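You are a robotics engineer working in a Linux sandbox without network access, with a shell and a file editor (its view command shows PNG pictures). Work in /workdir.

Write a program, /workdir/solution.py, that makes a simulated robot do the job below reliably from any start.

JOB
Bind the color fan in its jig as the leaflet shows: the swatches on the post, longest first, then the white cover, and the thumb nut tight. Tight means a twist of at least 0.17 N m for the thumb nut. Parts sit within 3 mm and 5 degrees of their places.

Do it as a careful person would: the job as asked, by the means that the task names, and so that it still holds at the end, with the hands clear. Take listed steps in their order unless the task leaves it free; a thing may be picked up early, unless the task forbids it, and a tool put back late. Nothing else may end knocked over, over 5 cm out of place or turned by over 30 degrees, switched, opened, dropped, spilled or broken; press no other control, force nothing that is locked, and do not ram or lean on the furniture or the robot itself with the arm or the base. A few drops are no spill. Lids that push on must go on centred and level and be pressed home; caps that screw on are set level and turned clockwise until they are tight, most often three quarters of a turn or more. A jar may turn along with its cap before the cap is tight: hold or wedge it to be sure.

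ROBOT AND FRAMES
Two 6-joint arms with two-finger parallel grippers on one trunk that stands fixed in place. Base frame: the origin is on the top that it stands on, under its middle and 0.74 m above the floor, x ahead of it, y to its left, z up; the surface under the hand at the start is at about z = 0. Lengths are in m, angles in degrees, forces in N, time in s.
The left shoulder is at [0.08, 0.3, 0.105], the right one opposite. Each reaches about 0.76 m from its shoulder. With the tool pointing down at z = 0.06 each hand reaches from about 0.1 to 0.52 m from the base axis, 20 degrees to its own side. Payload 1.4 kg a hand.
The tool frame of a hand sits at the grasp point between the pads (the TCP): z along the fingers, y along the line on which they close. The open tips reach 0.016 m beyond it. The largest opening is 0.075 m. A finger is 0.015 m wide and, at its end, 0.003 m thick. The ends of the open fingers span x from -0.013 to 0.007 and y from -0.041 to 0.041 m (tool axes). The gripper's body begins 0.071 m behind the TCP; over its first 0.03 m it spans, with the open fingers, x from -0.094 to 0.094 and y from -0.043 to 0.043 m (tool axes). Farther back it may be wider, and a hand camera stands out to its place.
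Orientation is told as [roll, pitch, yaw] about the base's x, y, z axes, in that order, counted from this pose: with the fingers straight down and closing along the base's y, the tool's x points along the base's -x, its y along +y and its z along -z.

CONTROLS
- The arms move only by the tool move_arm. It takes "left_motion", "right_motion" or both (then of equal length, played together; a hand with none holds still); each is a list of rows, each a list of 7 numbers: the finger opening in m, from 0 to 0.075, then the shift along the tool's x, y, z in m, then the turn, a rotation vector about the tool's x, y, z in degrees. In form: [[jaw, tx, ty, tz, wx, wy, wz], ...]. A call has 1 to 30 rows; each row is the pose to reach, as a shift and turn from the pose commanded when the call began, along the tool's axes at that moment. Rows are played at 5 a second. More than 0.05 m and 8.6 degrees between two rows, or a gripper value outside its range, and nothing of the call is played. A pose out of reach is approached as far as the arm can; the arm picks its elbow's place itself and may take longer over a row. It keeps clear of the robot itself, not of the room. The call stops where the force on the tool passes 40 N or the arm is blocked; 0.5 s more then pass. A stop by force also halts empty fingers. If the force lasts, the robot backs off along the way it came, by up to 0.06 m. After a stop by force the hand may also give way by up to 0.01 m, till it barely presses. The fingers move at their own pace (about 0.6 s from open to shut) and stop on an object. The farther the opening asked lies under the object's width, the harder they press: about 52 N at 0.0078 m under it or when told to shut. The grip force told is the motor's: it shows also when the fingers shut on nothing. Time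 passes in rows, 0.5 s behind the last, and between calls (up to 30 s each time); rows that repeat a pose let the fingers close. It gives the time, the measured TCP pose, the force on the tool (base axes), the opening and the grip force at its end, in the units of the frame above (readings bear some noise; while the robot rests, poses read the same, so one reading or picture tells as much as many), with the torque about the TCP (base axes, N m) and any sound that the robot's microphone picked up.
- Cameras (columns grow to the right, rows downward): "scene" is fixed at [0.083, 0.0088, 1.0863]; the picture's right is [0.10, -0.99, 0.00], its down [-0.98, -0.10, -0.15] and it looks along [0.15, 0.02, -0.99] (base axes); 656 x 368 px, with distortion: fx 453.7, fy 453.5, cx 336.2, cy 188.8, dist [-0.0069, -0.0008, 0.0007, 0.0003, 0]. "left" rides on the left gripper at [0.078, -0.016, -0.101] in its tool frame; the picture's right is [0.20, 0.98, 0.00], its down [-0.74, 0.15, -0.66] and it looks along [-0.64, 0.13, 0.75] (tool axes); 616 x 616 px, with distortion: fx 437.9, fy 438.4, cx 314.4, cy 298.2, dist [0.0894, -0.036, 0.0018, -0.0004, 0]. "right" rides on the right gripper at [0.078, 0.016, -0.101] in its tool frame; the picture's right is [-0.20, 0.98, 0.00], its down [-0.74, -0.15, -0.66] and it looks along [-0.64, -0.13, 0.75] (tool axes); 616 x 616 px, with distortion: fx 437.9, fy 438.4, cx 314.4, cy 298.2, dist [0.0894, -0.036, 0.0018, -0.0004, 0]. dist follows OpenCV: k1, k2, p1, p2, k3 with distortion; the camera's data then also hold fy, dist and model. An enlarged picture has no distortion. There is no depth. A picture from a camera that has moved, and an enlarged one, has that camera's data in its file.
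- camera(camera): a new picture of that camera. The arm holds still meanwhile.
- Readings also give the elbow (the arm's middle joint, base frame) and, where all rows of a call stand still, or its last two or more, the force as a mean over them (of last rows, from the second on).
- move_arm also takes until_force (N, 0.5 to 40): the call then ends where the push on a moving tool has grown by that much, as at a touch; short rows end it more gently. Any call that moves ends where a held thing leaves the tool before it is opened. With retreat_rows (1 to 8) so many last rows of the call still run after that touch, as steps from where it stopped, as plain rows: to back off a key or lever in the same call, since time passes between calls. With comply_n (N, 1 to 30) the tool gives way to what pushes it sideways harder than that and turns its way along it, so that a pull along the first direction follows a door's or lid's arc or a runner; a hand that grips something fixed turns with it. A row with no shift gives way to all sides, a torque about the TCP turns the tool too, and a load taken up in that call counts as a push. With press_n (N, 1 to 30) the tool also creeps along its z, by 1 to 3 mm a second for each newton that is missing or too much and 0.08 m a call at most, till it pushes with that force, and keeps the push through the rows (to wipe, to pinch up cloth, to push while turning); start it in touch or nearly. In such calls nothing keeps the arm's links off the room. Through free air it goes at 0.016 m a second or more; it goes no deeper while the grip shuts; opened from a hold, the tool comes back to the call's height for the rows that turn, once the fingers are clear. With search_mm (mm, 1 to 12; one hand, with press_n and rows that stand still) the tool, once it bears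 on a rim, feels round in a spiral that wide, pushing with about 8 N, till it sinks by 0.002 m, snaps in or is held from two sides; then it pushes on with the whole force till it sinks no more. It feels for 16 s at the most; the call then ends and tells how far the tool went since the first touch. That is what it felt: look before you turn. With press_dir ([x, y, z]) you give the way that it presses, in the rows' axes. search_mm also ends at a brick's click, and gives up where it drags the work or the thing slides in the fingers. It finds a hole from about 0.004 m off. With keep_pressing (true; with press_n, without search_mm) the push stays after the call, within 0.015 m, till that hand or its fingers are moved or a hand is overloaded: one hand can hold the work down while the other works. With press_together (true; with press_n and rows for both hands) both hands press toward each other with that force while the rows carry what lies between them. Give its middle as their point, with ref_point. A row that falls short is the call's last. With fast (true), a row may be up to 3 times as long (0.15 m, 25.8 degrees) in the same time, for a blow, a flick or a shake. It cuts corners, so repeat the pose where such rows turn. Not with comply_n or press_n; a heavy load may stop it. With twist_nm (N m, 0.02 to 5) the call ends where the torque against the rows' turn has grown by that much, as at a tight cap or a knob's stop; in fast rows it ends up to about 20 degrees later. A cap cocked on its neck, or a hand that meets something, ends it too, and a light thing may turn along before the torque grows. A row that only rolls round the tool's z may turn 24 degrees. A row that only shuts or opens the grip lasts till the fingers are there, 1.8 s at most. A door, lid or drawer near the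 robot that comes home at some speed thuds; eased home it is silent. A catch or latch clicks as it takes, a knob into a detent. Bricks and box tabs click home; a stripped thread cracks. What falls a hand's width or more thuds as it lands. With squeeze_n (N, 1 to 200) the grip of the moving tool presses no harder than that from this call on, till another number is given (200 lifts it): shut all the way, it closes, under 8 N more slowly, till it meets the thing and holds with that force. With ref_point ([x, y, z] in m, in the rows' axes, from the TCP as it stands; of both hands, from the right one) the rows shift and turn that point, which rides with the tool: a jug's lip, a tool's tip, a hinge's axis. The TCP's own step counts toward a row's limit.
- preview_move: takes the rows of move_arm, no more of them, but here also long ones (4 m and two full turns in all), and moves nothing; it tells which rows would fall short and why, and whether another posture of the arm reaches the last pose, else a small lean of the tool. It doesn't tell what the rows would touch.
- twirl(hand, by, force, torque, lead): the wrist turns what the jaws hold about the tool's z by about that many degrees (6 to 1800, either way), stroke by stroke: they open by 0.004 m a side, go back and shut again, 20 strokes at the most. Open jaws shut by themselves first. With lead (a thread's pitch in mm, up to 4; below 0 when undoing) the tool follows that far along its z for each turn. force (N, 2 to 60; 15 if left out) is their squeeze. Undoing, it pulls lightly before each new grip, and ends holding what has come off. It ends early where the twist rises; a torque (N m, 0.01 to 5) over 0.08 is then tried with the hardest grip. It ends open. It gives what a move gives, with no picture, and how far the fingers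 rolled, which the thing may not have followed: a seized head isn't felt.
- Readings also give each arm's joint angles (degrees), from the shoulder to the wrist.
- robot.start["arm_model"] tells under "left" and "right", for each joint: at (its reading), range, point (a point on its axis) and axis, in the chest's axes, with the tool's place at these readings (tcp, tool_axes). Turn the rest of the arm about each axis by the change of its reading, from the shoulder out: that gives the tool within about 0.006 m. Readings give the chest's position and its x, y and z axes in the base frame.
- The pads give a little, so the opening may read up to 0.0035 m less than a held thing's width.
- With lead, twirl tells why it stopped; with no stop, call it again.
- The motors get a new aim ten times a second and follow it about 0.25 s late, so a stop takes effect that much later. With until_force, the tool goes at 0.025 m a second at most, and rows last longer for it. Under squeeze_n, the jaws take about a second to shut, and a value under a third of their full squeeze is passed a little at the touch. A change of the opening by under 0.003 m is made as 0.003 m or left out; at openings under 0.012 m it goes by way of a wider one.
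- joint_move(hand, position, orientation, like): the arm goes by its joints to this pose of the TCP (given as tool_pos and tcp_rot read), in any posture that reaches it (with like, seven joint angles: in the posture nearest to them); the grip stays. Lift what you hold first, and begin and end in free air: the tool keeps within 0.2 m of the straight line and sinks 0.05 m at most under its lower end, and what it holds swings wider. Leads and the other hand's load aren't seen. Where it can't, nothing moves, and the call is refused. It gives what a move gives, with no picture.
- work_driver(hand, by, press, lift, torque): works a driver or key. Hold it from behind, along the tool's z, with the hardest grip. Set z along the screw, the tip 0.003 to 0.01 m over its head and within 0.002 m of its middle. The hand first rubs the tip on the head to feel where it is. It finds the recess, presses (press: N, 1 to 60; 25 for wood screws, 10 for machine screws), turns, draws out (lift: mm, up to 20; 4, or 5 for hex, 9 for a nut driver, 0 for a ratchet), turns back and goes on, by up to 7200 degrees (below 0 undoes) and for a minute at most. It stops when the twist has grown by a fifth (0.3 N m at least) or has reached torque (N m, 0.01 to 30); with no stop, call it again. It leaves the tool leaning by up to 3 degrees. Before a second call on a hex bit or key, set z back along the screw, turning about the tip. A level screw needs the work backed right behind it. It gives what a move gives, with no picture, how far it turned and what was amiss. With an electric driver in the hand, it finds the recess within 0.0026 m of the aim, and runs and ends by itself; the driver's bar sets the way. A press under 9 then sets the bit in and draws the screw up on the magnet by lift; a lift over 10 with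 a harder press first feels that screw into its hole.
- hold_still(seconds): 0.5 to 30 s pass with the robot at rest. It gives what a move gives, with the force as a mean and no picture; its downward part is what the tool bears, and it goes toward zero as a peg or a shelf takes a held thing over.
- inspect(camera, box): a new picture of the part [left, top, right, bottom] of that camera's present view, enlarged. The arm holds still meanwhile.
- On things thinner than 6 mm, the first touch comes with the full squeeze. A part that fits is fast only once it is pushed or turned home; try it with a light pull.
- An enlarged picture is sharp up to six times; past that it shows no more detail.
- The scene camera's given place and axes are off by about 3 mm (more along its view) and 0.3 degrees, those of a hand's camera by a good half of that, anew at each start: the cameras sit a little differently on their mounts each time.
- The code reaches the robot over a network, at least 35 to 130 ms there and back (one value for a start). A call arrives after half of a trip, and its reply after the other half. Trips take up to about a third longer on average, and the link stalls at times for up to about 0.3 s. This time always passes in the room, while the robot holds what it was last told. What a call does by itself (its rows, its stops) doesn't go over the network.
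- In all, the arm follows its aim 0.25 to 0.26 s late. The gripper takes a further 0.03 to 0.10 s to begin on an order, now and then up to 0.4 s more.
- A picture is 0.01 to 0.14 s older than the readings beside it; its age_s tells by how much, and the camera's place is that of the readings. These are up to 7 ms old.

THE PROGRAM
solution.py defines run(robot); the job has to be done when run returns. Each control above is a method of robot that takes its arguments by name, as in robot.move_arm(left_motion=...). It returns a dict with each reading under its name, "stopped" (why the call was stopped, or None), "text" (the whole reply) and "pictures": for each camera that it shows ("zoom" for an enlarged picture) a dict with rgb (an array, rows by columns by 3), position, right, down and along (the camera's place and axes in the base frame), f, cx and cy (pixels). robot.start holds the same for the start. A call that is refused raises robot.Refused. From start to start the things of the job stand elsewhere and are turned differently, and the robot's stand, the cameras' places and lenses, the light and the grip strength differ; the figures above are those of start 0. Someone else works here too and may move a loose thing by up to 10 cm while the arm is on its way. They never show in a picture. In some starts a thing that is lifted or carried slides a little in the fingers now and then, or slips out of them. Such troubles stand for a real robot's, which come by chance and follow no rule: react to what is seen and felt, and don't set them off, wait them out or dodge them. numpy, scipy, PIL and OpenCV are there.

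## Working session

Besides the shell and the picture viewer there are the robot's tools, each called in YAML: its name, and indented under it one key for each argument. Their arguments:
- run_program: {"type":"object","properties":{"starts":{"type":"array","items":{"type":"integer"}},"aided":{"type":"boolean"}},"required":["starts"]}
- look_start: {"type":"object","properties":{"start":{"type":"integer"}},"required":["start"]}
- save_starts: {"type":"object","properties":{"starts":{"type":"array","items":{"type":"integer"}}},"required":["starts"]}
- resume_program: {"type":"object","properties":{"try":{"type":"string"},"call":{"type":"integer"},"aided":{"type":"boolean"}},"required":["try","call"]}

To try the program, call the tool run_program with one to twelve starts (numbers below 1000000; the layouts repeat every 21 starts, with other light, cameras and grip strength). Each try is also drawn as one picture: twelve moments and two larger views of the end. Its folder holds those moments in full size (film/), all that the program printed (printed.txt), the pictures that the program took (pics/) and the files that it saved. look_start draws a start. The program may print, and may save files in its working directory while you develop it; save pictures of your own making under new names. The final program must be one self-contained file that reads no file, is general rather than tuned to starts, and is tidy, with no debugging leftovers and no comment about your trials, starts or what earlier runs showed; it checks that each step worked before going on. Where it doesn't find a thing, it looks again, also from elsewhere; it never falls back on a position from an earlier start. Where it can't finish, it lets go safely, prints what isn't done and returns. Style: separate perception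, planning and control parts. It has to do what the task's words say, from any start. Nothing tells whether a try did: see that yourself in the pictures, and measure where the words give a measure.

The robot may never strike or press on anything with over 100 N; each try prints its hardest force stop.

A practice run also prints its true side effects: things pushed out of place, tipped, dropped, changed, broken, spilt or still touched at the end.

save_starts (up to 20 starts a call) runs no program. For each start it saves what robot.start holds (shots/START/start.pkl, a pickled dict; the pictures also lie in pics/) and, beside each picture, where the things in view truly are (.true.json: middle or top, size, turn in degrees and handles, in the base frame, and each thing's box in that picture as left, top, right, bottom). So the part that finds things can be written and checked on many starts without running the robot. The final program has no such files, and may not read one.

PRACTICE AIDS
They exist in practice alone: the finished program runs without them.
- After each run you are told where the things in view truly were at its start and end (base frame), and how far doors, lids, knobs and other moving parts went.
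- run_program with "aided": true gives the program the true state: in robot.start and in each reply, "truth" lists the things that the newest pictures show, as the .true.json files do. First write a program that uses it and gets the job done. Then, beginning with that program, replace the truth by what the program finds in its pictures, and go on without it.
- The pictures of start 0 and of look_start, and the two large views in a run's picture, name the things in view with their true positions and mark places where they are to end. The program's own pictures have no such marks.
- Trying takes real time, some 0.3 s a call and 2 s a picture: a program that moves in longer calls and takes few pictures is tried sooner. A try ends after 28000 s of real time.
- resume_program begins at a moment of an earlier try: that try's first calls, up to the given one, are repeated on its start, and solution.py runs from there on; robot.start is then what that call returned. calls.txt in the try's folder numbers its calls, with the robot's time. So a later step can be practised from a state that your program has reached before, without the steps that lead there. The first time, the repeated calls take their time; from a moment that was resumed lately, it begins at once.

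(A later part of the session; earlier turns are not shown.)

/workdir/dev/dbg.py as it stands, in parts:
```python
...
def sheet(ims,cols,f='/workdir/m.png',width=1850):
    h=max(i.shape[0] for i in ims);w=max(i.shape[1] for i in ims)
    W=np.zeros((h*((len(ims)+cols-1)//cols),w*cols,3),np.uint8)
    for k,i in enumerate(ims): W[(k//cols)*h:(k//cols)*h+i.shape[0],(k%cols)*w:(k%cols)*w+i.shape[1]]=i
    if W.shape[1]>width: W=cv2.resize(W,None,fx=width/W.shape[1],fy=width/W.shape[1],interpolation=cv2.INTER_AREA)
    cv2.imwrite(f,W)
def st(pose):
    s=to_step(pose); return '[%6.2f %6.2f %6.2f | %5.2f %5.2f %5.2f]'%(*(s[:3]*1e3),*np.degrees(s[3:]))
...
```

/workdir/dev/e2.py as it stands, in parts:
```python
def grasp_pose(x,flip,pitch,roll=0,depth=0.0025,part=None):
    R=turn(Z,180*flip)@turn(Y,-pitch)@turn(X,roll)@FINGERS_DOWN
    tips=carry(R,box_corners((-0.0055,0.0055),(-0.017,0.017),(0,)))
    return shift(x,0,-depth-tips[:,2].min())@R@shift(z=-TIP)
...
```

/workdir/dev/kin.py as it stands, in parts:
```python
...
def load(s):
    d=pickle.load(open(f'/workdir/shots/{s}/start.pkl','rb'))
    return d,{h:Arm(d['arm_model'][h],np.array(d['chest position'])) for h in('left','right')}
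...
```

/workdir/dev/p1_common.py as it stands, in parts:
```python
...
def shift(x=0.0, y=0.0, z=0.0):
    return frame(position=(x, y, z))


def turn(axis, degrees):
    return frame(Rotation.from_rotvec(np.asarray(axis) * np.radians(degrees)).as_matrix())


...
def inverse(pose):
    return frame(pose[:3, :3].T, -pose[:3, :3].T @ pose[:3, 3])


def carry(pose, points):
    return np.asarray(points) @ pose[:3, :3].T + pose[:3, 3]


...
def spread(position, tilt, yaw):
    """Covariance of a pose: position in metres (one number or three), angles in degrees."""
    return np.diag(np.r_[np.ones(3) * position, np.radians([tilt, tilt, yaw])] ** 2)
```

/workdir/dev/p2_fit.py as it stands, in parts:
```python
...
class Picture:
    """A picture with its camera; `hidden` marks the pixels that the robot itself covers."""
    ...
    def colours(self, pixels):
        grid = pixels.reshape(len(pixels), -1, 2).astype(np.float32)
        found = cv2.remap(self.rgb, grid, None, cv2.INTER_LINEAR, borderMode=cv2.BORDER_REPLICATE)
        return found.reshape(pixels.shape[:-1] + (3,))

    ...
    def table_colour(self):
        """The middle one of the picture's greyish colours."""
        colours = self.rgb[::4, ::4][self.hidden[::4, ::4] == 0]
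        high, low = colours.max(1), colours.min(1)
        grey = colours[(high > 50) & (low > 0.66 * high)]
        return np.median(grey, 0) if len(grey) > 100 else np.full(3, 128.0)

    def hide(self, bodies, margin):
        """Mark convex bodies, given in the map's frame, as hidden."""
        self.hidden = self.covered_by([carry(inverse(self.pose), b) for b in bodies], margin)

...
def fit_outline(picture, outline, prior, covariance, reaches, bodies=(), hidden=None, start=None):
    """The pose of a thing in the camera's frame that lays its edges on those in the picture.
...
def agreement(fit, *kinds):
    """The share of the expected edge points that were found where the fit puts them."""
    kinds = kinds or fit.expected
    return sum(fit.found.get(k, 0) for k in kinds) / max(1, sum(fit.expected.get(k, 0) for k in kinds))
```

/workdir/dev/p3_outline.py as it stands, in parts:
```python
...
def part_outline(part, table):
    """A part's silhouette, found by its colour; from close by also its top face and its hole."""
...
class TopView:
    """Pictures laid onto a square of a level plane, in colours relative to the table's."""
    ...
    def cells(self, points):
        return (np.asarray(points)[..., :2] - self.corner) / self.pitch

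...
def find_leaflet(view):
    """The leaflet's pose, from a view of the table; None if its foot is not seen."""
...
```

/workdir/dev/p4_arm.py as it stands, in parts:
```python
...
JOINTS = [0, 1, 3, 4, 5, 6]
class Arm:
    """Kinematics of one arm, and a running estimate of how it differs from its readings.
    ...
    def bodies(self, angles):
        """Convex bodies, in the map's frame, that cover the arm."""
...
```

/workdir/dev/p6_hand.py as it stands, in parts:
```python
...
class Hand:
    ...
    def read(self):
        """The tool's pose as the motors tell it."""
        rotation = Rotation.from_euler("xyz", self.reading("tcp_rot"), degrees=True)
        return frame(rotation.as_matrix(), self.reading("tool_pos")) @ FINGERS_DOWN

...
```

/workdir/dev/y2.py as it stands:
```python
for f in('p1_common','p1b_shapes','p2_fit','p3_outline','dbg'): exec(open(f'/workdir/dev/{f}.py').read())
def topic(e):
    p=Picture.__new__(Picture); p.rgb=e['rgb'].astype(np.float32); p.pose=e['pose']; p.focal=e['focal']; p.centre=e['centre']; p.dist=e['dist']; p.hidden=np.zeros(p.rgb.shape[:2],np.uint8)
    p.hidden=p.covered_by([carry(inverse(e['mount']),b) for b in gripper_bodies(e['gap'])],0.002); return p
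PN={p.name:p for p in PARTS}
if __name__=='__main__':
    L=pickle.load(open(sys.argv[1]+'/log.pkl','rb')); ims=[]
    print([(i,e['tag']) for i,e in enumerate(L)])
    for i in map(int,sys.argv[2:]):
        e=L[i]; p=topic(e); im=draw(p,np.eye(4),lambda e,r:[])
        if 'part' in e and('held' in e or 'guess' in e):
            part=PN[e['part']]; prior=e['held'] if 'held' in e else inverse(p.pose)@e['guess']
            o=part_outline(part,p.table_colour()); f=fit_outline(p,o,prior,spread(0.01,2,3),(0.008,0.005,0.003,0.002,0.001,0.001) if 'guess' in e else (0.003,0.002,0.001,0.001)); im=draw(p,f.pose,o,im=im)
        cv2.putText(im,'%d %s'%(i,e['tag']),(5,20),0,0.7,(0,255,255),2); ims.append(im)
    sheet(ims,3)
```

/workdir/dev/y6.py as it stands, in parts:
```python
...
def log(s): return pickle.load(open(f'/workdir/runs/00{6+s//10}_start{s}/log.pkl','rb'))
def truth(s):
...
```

View /workdir/m.png

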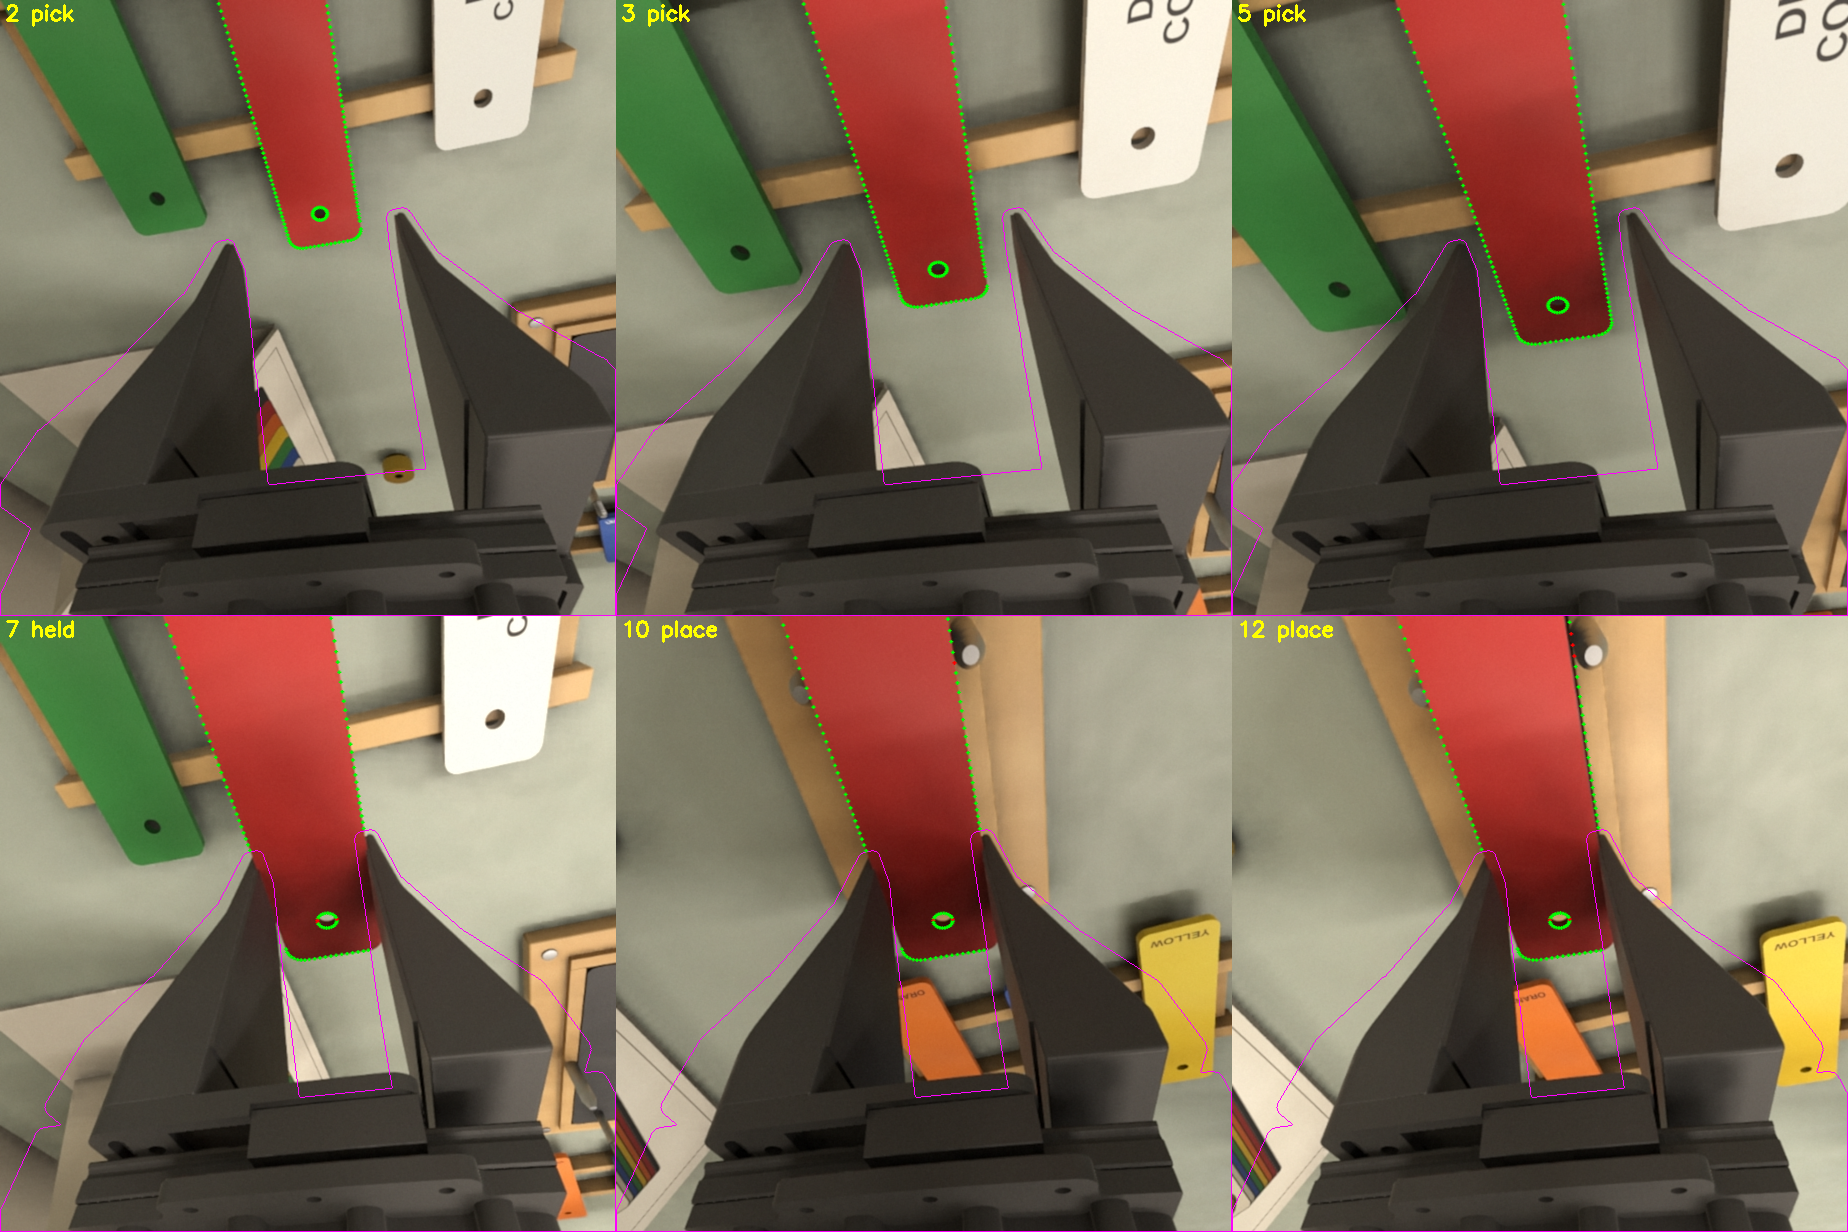

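```bash
cd /workdir; python dev/y2.py runs/010_start0 17 18 24 26 31 33 >/dev/null; cut -c1-230 runs/010_start0/log.txt | grep -v "^left\|^right\|^chest\|^clock" | head -70
```

```text
goto [ 49.  28.  77.  76.  90. -41.] [12.0513]
None
jig [  0.01   0.24  -2.42 | -2.01  0.82  0.49] {np.str_('plate end'): 45, np.str_('plate side'): 75, np.str_('pocket'): 54, np.str_('screw'): 32} {np.str_('plate end'): 45, np.str_('plate side'): 75, np.str_('pocket'): 54, np.str_
[ -0.01   0.16   0.18 | -0.13  0.08  0.01] [ 0.5643 -1.0448 -0.0601 -1.0939  1.9252  1.0298  0.0951  0.5009] [-0.0054  0.0012 -0.    ]
goto [ 50.  23.  83.  54.  74. -37.] [33.9819]
None
jig [ 16.02  -6.92   4.25 | -0.49 -3.92  0.27] {np.str_('plate end'): 43, np.str_('plate side'): 124, np.str_('pocket'): 106, np.str_('screw'): 48} {np.str_('plate end'): 45, np.str_('plate side'): 124, np.str_('pocket'): 106, np.
[ -0.25  -0.28   0.43 |  0.07 -0.15 -0.04] [-0.0822 -0.5728 -0.0166  1.7909  2.5838 -1.302   0.1045  0.5211] [ 0.0054 -0.003   0.0006]
goto [  1.  28.  79.  74.  88. -84.] [13.7028]
None
part [ -0.21  -1.01  -2.56 | -0.36 -1.43 -0.31] {np.str_('hole'): 24, np.str_('rim'): 115} {np.str_('hole'): 24, np.str_('rim'): 115} [0.0005 0.0001 0.0006 0.0181 0.0103 0.0019]
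(np.float64(0.001108566768630447), np.float64(0.07178652760304596)) 25.3
part [  0.56   0.11  -3.39 | -0.33 -1.89 -0.55] {np.str_('hole'): 24, np.str_('rim'): 119} {np.str_('hole'): 24, np.str_('rim'): 119} [0.0004 0.0001 0.0004 0.0143 0.0062 0.0014]
(np.float64(0.0002706324607884342), np.float64(0.291378155754913)) 29.6
part [ -0.85  -0.07  -2.50 | -0.43 -1.82 -0.42] {np.str_('hole'): 24, np.str_('rim'): 122} {np.str_('hole'): 24, np.str_('rim'): 122} [0.0003 0.0001 0.0003 0.0128 0.0053 0.0013]
(np.float64(2.907852055319184e-05), np.float64(0.1457005694015085)) 35.0
at [  0.02  -0.57   0.10 | -0.21  0.31  0.29]
shut [ -0.01  -0.97   0.00 |  0.60  0.26  0.62]
held [ -0.14  -0.93  -0.26 |  0.66  0.50  0.62] 0.0329
goto [ 48.  30.  78.  75.  88. -42.] [13.4269]
None
in hand [ -0.10  -0.86  -0.23 |  0.62  0.03  0.18] 0.86 on jig [  0.50  -0.03  70.28 |  0.49  0.25 -0.15] 1.00 jig [ -0.58  -0.34  -0.25 |  0.07 -0.10 -0.10] [-4.4, -6.0, -2.1]
0.055 None (np.float64(0.000613716018789838), np.float64(0.06419691390111737)) 48.8
in hand [ -0.20  -0.70  -0.36 |  1.06  0.13  0.01] 0.86 on jig [  0.19  -0.09  54.51 |  0.72  0.10 -0.11] 1.00 jig [ -0.75  -0.94  -0.08 | -0.22 -0.07 -0.10] [-1.8, -2.1, -0.4]
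0.05 None (np.float64(0.0002646002597574592), np.float64(0.08334749001577572)) 50.7
in hand [ -0.63  -0.71  -0.83 |  0.75  0.49  0.33] 0.75 on jig [ -0.36  -0.70  49.55 | -0.39  0.16  0.41] 1.00 jig [ -0.75  -0.12  -0.04 | -0.22  0.10 -0.19] [2.1, 3.9, 0.5]
0.048 None (np.float64(0.0009558485167113097), np.float64(0.1117247055168513)) 57.7
in hand [  0.32  -0.99   0.17 |  0.80  0.08  0.15] 0.78 on jig [  1.70   0.15  47.95 |  0.06 -0.42 -0.28] 1.00 jig [ -0.75  -0.38   0.30 | -0.22  0.00 -0.09] [-2.2, -0.7, -2.2]
0.048 None (np.float64(0.000489279797818175), np.float64(0.1679781261713845)) 64.7
in hand [  1.20  -1.27   1.16 |  0.85 -0.46 -0.03] 0.79 on jig [  0.71   0.11  49.08 |  0.54 -0.46 -0.25] 1.00 jig [ -0.99  -1.12  -0.04 | -0.56 -0.01  0.01] [-0.1, 0.2, -0.1]
0.04 None (np.float64(0.002026827370537179), np.float64(0.5088808690840075)) 66.0
in hand [  0.43  -1.07   0.44 |  0.77 -0.65  0.13] 0.68 on jig [  0.37  -0.37  40.90 |  0.06 -0.77  0.22] 1.00 jig [ -0.98  -0.59  -0.13 | -0.56  0.09 -0.10] [0.4, 0.7, 0.3]
0.03 None (np.float64(0.006954778540196403), np.float64(0.16392164327830916)) 67.4
in hand [ -0.40  -0.90  -0.40 |  0.65 -0.09  0.46] 0.61 on jig [ -0.80  -1.13  36.40 | -0.07  0.48  0.49] 1.00 jig [ -0.99  -0.40  -0.50 | -0.56  0.11 -0.12] [1.9, 1.4, 5.4]
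0.017 None (np.float64(0.018273641275768002), np.float64(1.0180344878899532)) 69.1
in hand [ -0.56  -0.90  -0.54 |  0.76 -0.06  0.42] 0.65 on jig [ -0.73  -0.94  36.19 |  0.55  0.96  0.22] 1.00 jig [ -0.99  -0.18  -1.11 | -0.57  0.07 -0.20] [-0.1, 0.2, 13.0]
goto [ 18.  -1. 115.  53.  65. -59.] [35.1419]
None
part [ -4.25  -0.52   2.67 | -0.23  0.65 -0.35] {np.str_('hole'): 24, np.str_('rim'): 192} {np.str_('hole'): 24, np.str_('rim'): 194} [0.0003 0.0001 0.0004 0.0097 0.0021 0.0009]
(np.float64(0.00038467515104595207), np.float64(0.2932701196609552)) 85.1
part [ -6.48  -0.91   1.06 |  0.43  0.02 -0.45] {np.str_('hole'): 0, np.str_('rim'): 173} {np.str_('hole'): 24, np.str_('rim'): 194} [0.0003 0.0001 0.0003 0.0102 0.0023 0.0011]
(np.float64(0.0003344901689786165), np.float64(0.18668283191239593)) 91.6
part [ -8.25  -0.40   1.09 |  1.04  0.10 -0.25] {np.str_('hole'): 0, np.str_('rim'): 176} {np.str_('hole'): 24, np.str_('rim'): 194} [0.0003 0.0001 0.0003 0.0093 0.0019 0.001 ]
(np.float64(0.0015043432685033222), np.float64(0.2521431861343101)) 98.8
at [ -0.01   0.36   1.49 |  0.21 -0.08 -0.22]
stops so far: 1, the hardest at 40 N
shut [  0.42  -1.18   1.57 |  0.22 -0.19  0.79]
held [  0.54  -1.18   1.42 |  0.12 -0.26  0.77] 0.0333
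goto [ 50.  22.  90.  48.  71. -37.] [40.411]
None
in hand [  0.40  -1.18   1.58 | -0.09 -0.22  0.75] 0.70 on jig [  0.21  -0.39  67.79 | -0.23 -0.14 -0.19] 1.00 jig [ -0.71   0.08   0.70 |  0.10 -0.02  0.06] [-5.9, 6.0, -2.7]
0.055 None (np.float64(0.0015321050075187655), np.float64(0.3148634169126268)) 112.1
in hand [  1.07  -1.19   1.09 | -0.09 -0.33  0.85] 0.69 on jig [  0.66  -0.25  53.23 | -0.14 -0.06 -0.08] 1.00 jig [  0.03  -1.01   1.35 |  0.10 -0.20 -0.01] [4.9, -4.5, 0.6]
0.05 None (np.float64(0.000381752538065689), np.float64(0.054264225331728325)) 114.6
in hand [  1.68  -1.15   0.69 |  0.08 -0.43  0.90] 0.72 on jig [  1.03  -0.27  50.02 |  0.07 -0.13 -0.00] 1.00 jig [ -0.43  -0.32   1.19 |  0.24 -0.14  0.06] [0.2, -1.1, 0.4]
0.048 None (np.float64(0.0010464065708259982), np.float64(0.22966473399573517)) 121.8
in hand [  1.04  -1.12   1.13 |  0.10 -0.32  0.73] 0.72 on jig [ -1.12  -0.69  47.47 |  0.03  0.29 -0.34] 0.99 jig [ -0.52   0.06   1.37 |  0.19 -0.14  0.07] [-0.1, -0.8, -0.2]
0.048 None (np.float64(0.0011610835594361264), np.float64(0.2126547708957924)) 128.8
in hand [  1.55  -1.15   0.77 | -0.18 -0.40  0.83] 0.70 on jig [  1.02   1.00  48.44 | -0.26 -0.36  0.06] 1.00 jig [ -0.70   0.01   1.05 |  0.21 -0.07  0.10] [1.4, -0.8, -0.2]
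0.04 None (np.float64(0.005188988841991768), np.float64(0.0691003414606285)) 130.1
in hand [  0.63  -1.11   1.41 | -0.04 -0.23  0.64] 0.70 on jig [ -0.82   0.78  46.10 |  0.15  0.13 -0.11] 1.00 jig [ -0.22  -0.45   0.73 |  0.21 -0.08 -0.02] [2.1, -2.1, 3.2]
0.03 None (np.float64(0.015270040392930562), np.float64(1.332913411169478)) 131.8
in hand [  1.53  -1.32   0.81 |  0.07 -0.35  0.97] 0.72 on jig [  0.83   1.03  45.42 |  1.02 -1.10  0.59] 1.00 jig [ -0.12  -0.90  -0.21 |  0.17 -0.08  0.03] [1.1, -0.1, 10.6]
0.021 None (np.float64(0.02285500556831551), np.float64(2.0548256019836915)) 134.0
in hand [  0.27  -1.49   1.73 | -0.09  0.41  0.82] 0.71 on jig [  0.11   1.58  46.07 |  0.86 -1.11  0.41] 1.00 jig [  0.24  -1.54  -1.95 |  0.07 -0.02 -0.07] [-5.0, 6.2, 15.3]
```

View /workdir/m.png

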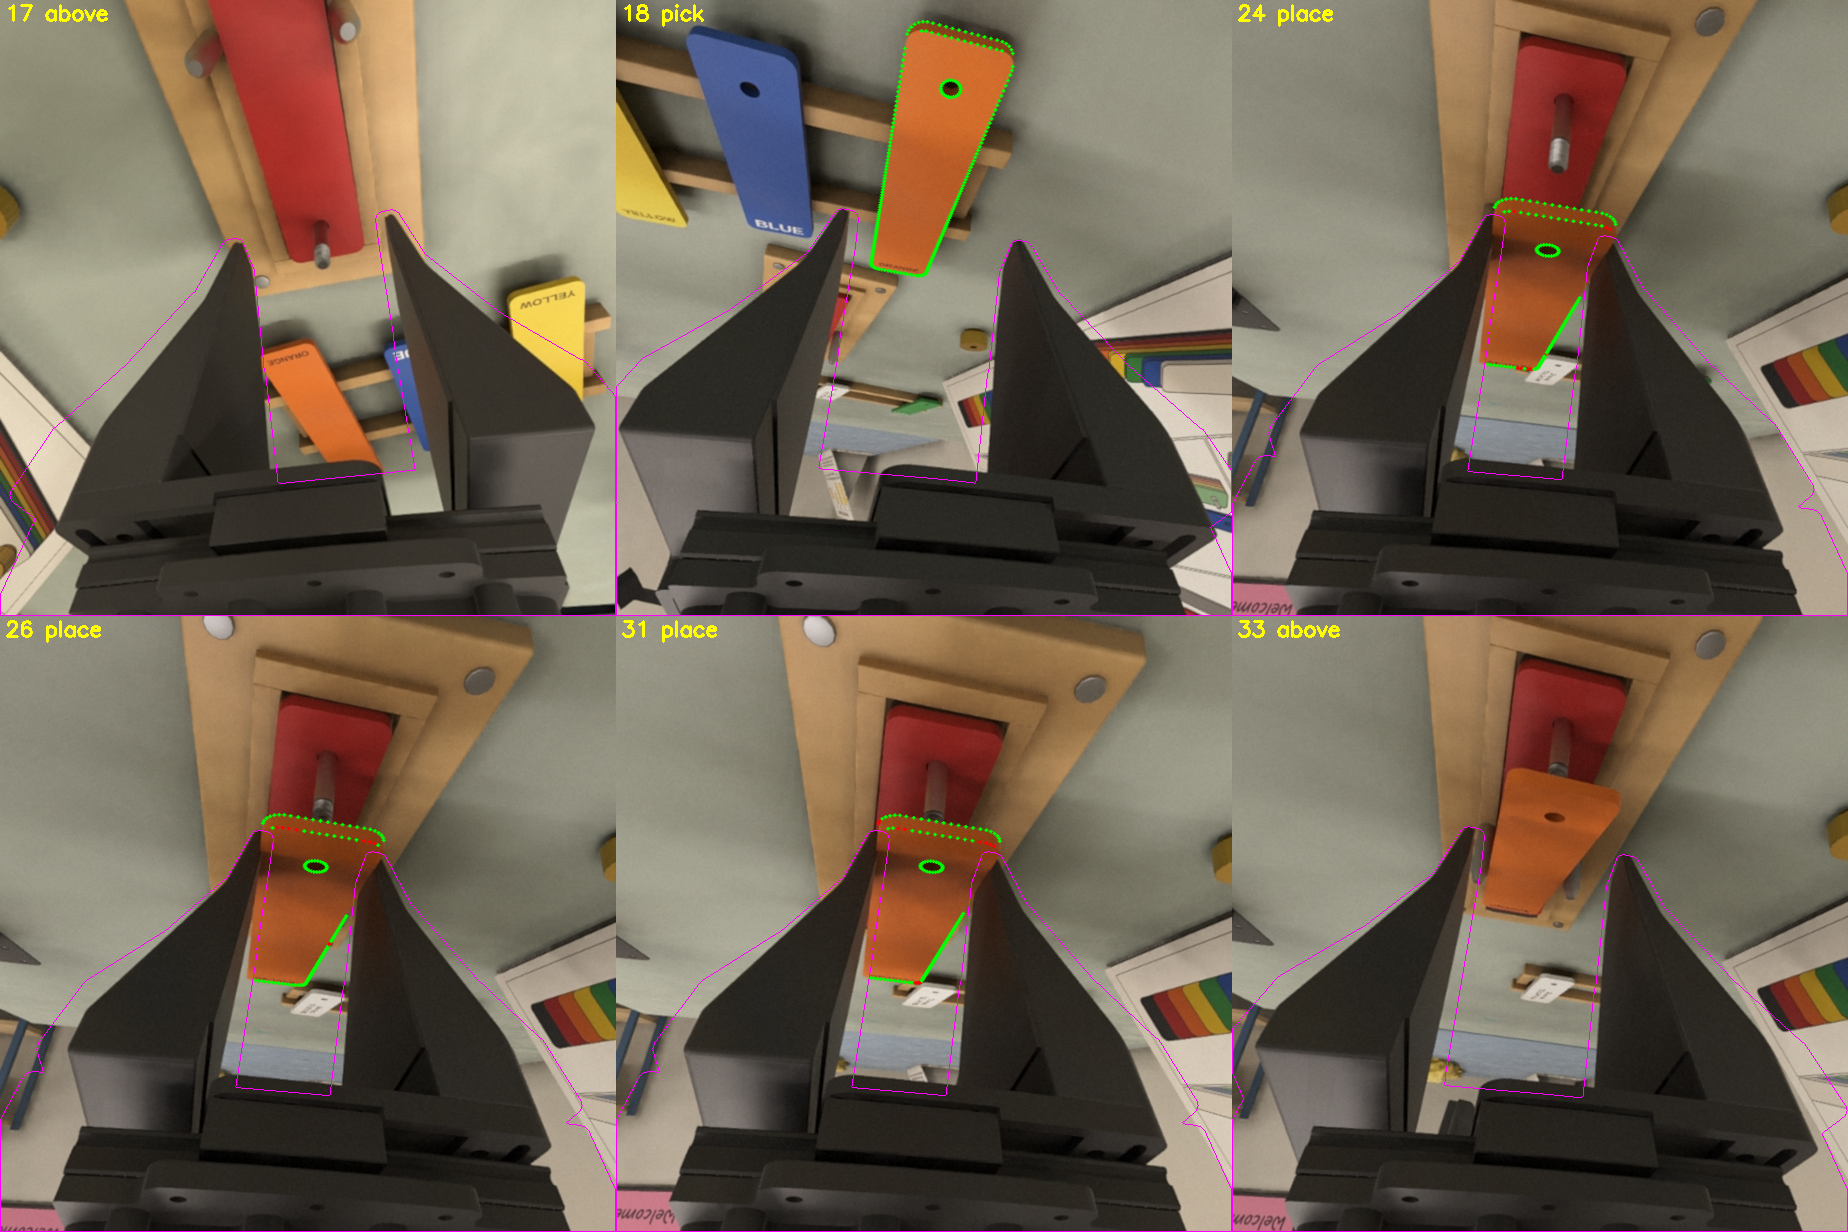

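```bash
cd /workdir; cat > dev/y9.py <<'E'
exec(open('/workdir/dev/y2.py').read().split('if __name')[0]); exec(open('/workdir/dev/e2.py').read().split('def run')[0])
for run in('009_start0','010_start0'):
    L=pickle.load(open(f'/workdir/runs/{run}/log.pkl','rb'))
    for i,e in enumerate(L):
        if e['tag'] in('held','place'):
            p=topic(e); part=PN[e['part']]; g=grasp_pose(0.020,1,0) if part.colour=='red' else grasp_pose(0.013,0,25)
            f=fit_outline(p,part_outline(part,p.table_colour()),inverse(g@e['mount']),spread(0.003,2,2),(0.003,0.002,0.001,0.001,0.0007))
            print(i,e['tag'],part.colour,st(g@e['mount']@f.pose),'%.2f'%agreement(f),{str(k):(f.found[k],f.expected[k]) for k in f.found},(np.sqrt(np.diag(f.covariance))*[1e3,1e3,1e3,57,57,57]).round(2))
E
python dev/y9.py; python dev/y8.py 2>&1 | cut -c1-40
```

```text
7 held red [  0.03  -0.65  -0.50 |  0.20  0.96 -0.13] 0.97 {'end': (17, 17), 'hole': (21, 24), 'side': (56, 56)} [0.44 0.13 0.45 0.81 0.34 0.11]
8 place red [ -0.25  -0.50  -0.72 |  0.22  0.69 -0.30] 0.97 {'end': (15, 17), 'hole': (23, 24), 'side': (56, 56)} [0.51 0.15 0.5  0.84 0.39 0.12]
9 place red [  1.52  -1.05   1.17 |  0.48  0.11 -0.46] 0.94 {'end': (17, 17), 'hole': (21, 24), 'side': (51, 54)} [0.45 0.14 0.44 0.8  0.36 0.12]
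10 place red [  1.13  -0.92   0.74 |  0.47  0.10 -0.43] 0.93 {'end': (17, 17), 'hole': (21, 24), 'side': (50, 54)} [0.44 0.13 0.44 0.79 0.35 0.12]
11 place red [ -0.03  -0.63  -0.54 |  0.32  0.84 -0.12] 0.97 {'end': (17, 17), 'hole': (22, 24), 'side': (55, 56)} [0.44 0.13 0.45 0.81 0.35 0.11]
12 place red [  0.06  -0.67  -0.44 |  0.31  0.89 -0.10] 0.97 {'end': (17, 17), 'hole': (22, 24), 'side': (55, 56)} [0.44 0.13 0.45 0.8  0.34 0.11]
13 place red [  1.25  -1.07   0.80 |  0.45  0.41 -0.19] 0.84 {'end': (17, 17), 'hole': (15, 24), 'side': (49, 56)} [0.47 0.14 0.45 0.83 0.39 0.14]
14 place red [  0.75  -0.98   0.42 |  0.40  0.36 -0.20] 0.84 {'end': (17, 17), 'hole': (16, 24), 'side': (48, 56)} [0.48 0.15 0.46 0.81 0.43 0.16]
15 place red [  4.09  -1.83   2.98 |  0.07  3.37  0.75] 0.86 {'end': (16, 16), 'hole': (11, 24), 'side': (54, 54)} [0.54 0.18 0.57 0.99 0.45 0.15]
23 held orange [  4.53  -1.17   0.36 | -0.29  0.54  0.62] 0.91 {'brink': (7, 18), 'end': (37, 38), 'hole': (24, 24), 'side': (59, 59)} [0.57 0.14 0.38 0.42 0.11 0.08]
24 place orange [ -1.30  -2.09   0.18 | -0.07 -1.37 -0.60] 0.36 {'brink': (0, 17), 'end': (4, 21), 'side': (32, 63)} [0.68 0.18 0.52 1.14 1.07 0.37]
25 place orange [ -0.73  -1.14  -0.75 | -0.36  0.05  0.02] 0.46 {'brink': (1, 17), 'end': (6, 21), 'side': (42, 68)} [2.22 0.08 1.86 0.94 1.82 0.12]
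26 place orange [  1.21  -1.38  -2.52 |  1.52  0.41 -0.69] 0.48 {'brink': (4, 18), 'end': (4, 21), 'side': (44, 69)} [0.93 0.11 0.57 1.31 1.39 0.13]
27 place orange [ -0.84  -1.29  -1.08 |  1.17  0.43 -1.23] 0.48 {'brink': (2, 18), 'end': (5, 21), 'side': (46, 71)} [1.11 0.11 0.69 1.1  1.45 0.11]
28 place orange [ -0.42  -1.94  -1.27 |  1.02 -0.29 -1.81] 0.47 {'brink': (2, 17), 'end': (5, 21), 'side': (44, 71)} [0.77 0.11 0.81 1.   1.86 0.12]
29 place orange [ -2.30  -1.97   0.76 |  0.59 -0.28 -2.21] 0.43 {'brink': (4, 17), 'end': (4, 21), 'side': (42, 77)} [0.72 0.08 0.59 1.02 1.23 0.1 ]
30 place orange [ -1.36  -1.92  -1.48 |  0.37  0.63 -2.89] 0.47 {'brink': (4, 17), 'end': (6, 21), 'side': (44, 78)} [0.87 0.08 0.42 0.97 1.42 0.13]
31 place orange [ -0.42  -2.52  -0.44 | -0.02  0.18 -2.98] 0.45 {'brink': (2, 17), 'end': (4, 21), 'side': (48, 83)} [1.12 0.09 0.58 1.39 1.59 0.17]
7 held red [ -0.39  -0.87  -0.70 |  0.33  0.74  0.56] 0.97 {'end': (17, 17), 'hole': (21, 24), 'side': (58, 58)} [0.44 0.13 0.45 0.81 0.33 0.1 ]
8 place red [  0.05  -0.94  -0.18 |  0.33  0.27  0.29] 0.95 {'end': (16, 17), 'hole': (22, 24), 'side': (55, 57)} [0.45 0.13 0.44 0.82 0.36 0.11]
9 place red [ -0.04  -0.94  -0.30 |  0.60  0.52  0.36] 0.98 {'end': (17, 17), 'hole': (22, 24), 'side': (57, 57)} [0.45 0.13 0.45 0.82 0.36 0.12]
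10 place red [ -0.47  -0.80  -0.77 |  0.44  0.67  0.41] 0.98 {'end': (17, 17), 'hole': (22, 24), 'side': (58, 58)} [0.44 0.13 0.45 0.81 0.34 0.11]
11 place red [  0.30  -1.05   0.09 |  0.41  0.26  0.27] 0.92 {'end': (17, 17), 'hole': (18, 24), 'side': (55, 57)} [0.52 0.14 0.49 0.8  0.42 0.13]
12 place red [  1.24  -1.30   1.12 |  0.47 -0.27  0.03] 0.95 {'end': (17, 17), 'hole': (22, 24), 'side': (53, 56)} [0.46 0.13 0.44 0.79 0.35 0.12]
13 place red [  0.34  -1.08   0.16 |  0.55  0.09  0.20] 0.93 {'end': (17, 17), 'hole': (23, 24), 'side': (51, 57)} [0.46 0.14 0.45 0.8  0.4  0.15]
14 place red [ -0.46  -0.77  -0.70 |  0.51  0.69  0.30] 0.88 {'end': (17, 17), 'hole': (12, 24), 'side': (58, 58)} [0.49 0.14 0.47 0.81 0.36 0.12]
15 place red [ -0.27  -0.80  -0.54 |  0.45  0.83  0.32] 0.87 {'end': (17, 17), 'hole': (12, 24), 'side': (56, 57)} [0.48 0.14 0.47 0.81 0.37 0.12]
23 held orange [ -1.13  -1.09   1.02 |  0.16 -0.69  0.56] 0.63 {'brink': (3, 18), 'end': (21, 38), 'hole': (11, 24), 'side': (54, 61)} [0.82 0.19 0.57 0.73 0.15 0.1 ]
24 place orange [  0.80  -1.13   1.35 | -0.00 -0.29  0.74] 0.64 {'brink': (17, 18), 'end': (13, 38), 'hole': (4, 24), 'side': (55, 59)} [0.7  0.18 0.48 0.5  0.14 0.1 ]
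25 place orange [  1.41  -0.99   0.95 |  0.05 -0.37  0.68] 0.67 {'brink': (17, 18), 'end': (17, 38), 'hole': (6, 24), 'side': (53, 59)} [0.74 0.16 0.51 0.51 0.14 0.1 ]
26 place orange [  1.53  -0.99   0.85 |  0.22 -0.42  0.67] 0.72 {'brink': (18, 18), 'end': (22, 38), 'hole': (6, 24), 'side': (54, 59)} [0.69 0.17 0.49 0.47 0.13 0.1 ]
27 place orange [  1.73  -0.77   0.72 |  0.18 -0.45  0.53] 0.72 {'brink': (17, 18), 'end': (19, 38), 'hole': (7, 24), 'side': (57, 59)} [0.86 0.23 0.6  0.52 0.16 0.11]
28 place orange [  0.52  -1.36   1.57 |  0.08 -0.23  0.73] 0.69 {'brink': (18, 18), 'end': (19, 38), 'hole': (5, 24), 'side': (54, 59)} [0.82 0.21 0.57 0.45 0.15 0.11]
29 place orange [ -0.41  -1.49   2.20 | -0.03 -0.07  0.68] 0.71 {'brink': (17, 18), 'end': (17, 38), 'hole': (8, 24), 'side': (56, 59)} [0.76 0.18 0.52 0.46 0.14 0.1 ]
30 place orange [  0.38  -1.37   1.65 |  0.10 -0.18  0.74] 0.69 {'brink': (18, 18), 'end': (17, 38), 'hole': (8, 24), 'side': (53, 59)} [0.82 0.19 0.57 0.44 0.15 0.1 ]
31 place orange [ -3.92  -1.56   2.09 |  0.91  0.03  0.43] 0.50 {'brink': (3, 18), 'end': (16, 37), 'hole': (0, 24), 'side': (52, 62)} [0.8  0.15 0.58 0.91 0.16 0.12]
 0 L  -1  -8    1 J   5  -5   -0 1.08/-0
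 1 L  -2   4   -1 J  -7  -5   -0 1.33/-0
 2 L   3   5    0 J  -2  -1   -0 1.21/-0
 3 L  68  25   -1 J  -7   3   -0 1.46/-0
 4 L   3  -6    1 J  -1  -1   -0 1.13/-0
 5 L   4   4    1 J  -6  -1   -0 1.34/-0
 6 L True J  -2  -4   -0 1.76/-0.05 |0.9
 7 L   9 -12    0 J  -5   1    1 0.50/-0
 8 L   6  -4    0 J  -6   3   -0 1.17/-0
 9 L  10   4   -1 J  -7   4   -0 1.39/-0
10 L   2   6   -1 J   1  -4   -0 1.54/-0
11 L   2  -3    0 J   0  -2   -0 1.20/-0
12 L   8  -0   -1 J  -2   3   -0 1.27/-0
13 L   8 -18   -1 J  -7  -2   -0 0.35/-0
14 L  51 -56    1 J  -2  -4   -0 1.23/-0
15 L   6 -19    0 J   4   1   -0 1.65/-0
16 L   1 -13    0 J -14  -3   -0 1.08/-0
17 L  72 -89    2 J   2  -1   -0 0.86/-0
18 L  -0   9   -1 J  -6  -2   -0 1.44/-0
19 L   4  -2    0 J   3   3   -0 1.32/-0
```

```bash
cd /workdir; cat > dev/y10.py <<'E'
exec(open('/workdir/dev/y6.py').read().split('if __name')[0]); exec(open('/workdir/dev/p4_arm.py').read())
ims=[]
for s in (3,14,17,6,13,15):
    S=pickle.load(open(f'/workdir/shots/{s}/start.pkl','rb')); A={h:Arm(S['arm_model'][h],np.array(S['chest position'])) for h in('left','right')}; T=truth(s); P=[]
    for rd,pic in [(e['read'],e['pic']) for e in log(s) if e['tag']=='park']+[(S,S['pictures']['scene'])]:
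        p=Picture(pic); p.hide([b for h in A for b in A[h].bodies(np.radians(np.array(rd[h+'_joint angles'])[JOINTS]))],0.008); P.append(p)
    tab=[np.median([p.table_colour() for p in P],0)]*len(P)
    L=find_leaflet(TopView(P,tab,(0.4,-0.15,0.0),0.6,0.005)); v=TopView(P,tab,(0.4,-0.15,0.0),0.6,0.002)
    im=(v.colours[...,::-1]*120*v.seen[...,None]).clip(0,255).astype(np.uint8).copy()
    for pose,col in((L,(0,0,255)),(T['leaflet']@turn(Z,90)@shift(-0.096) if 'leaflet' in T else None,(0,255,0))):
        if pose is not None: cv2.polylines(im,[v.cells(carry(pose,[[0.15,-.21,0],[0,-.21,0],[0,.21,0],[0.15,.21,0]])).astype(np.int32)],False,col,1)
    ims.append(np.ascontiguousarray(im.transpose(1,0,2)[::-1,::-1]))
sheet(ims,3)
E
python dev/y10.py
```

```text
(no output)
```

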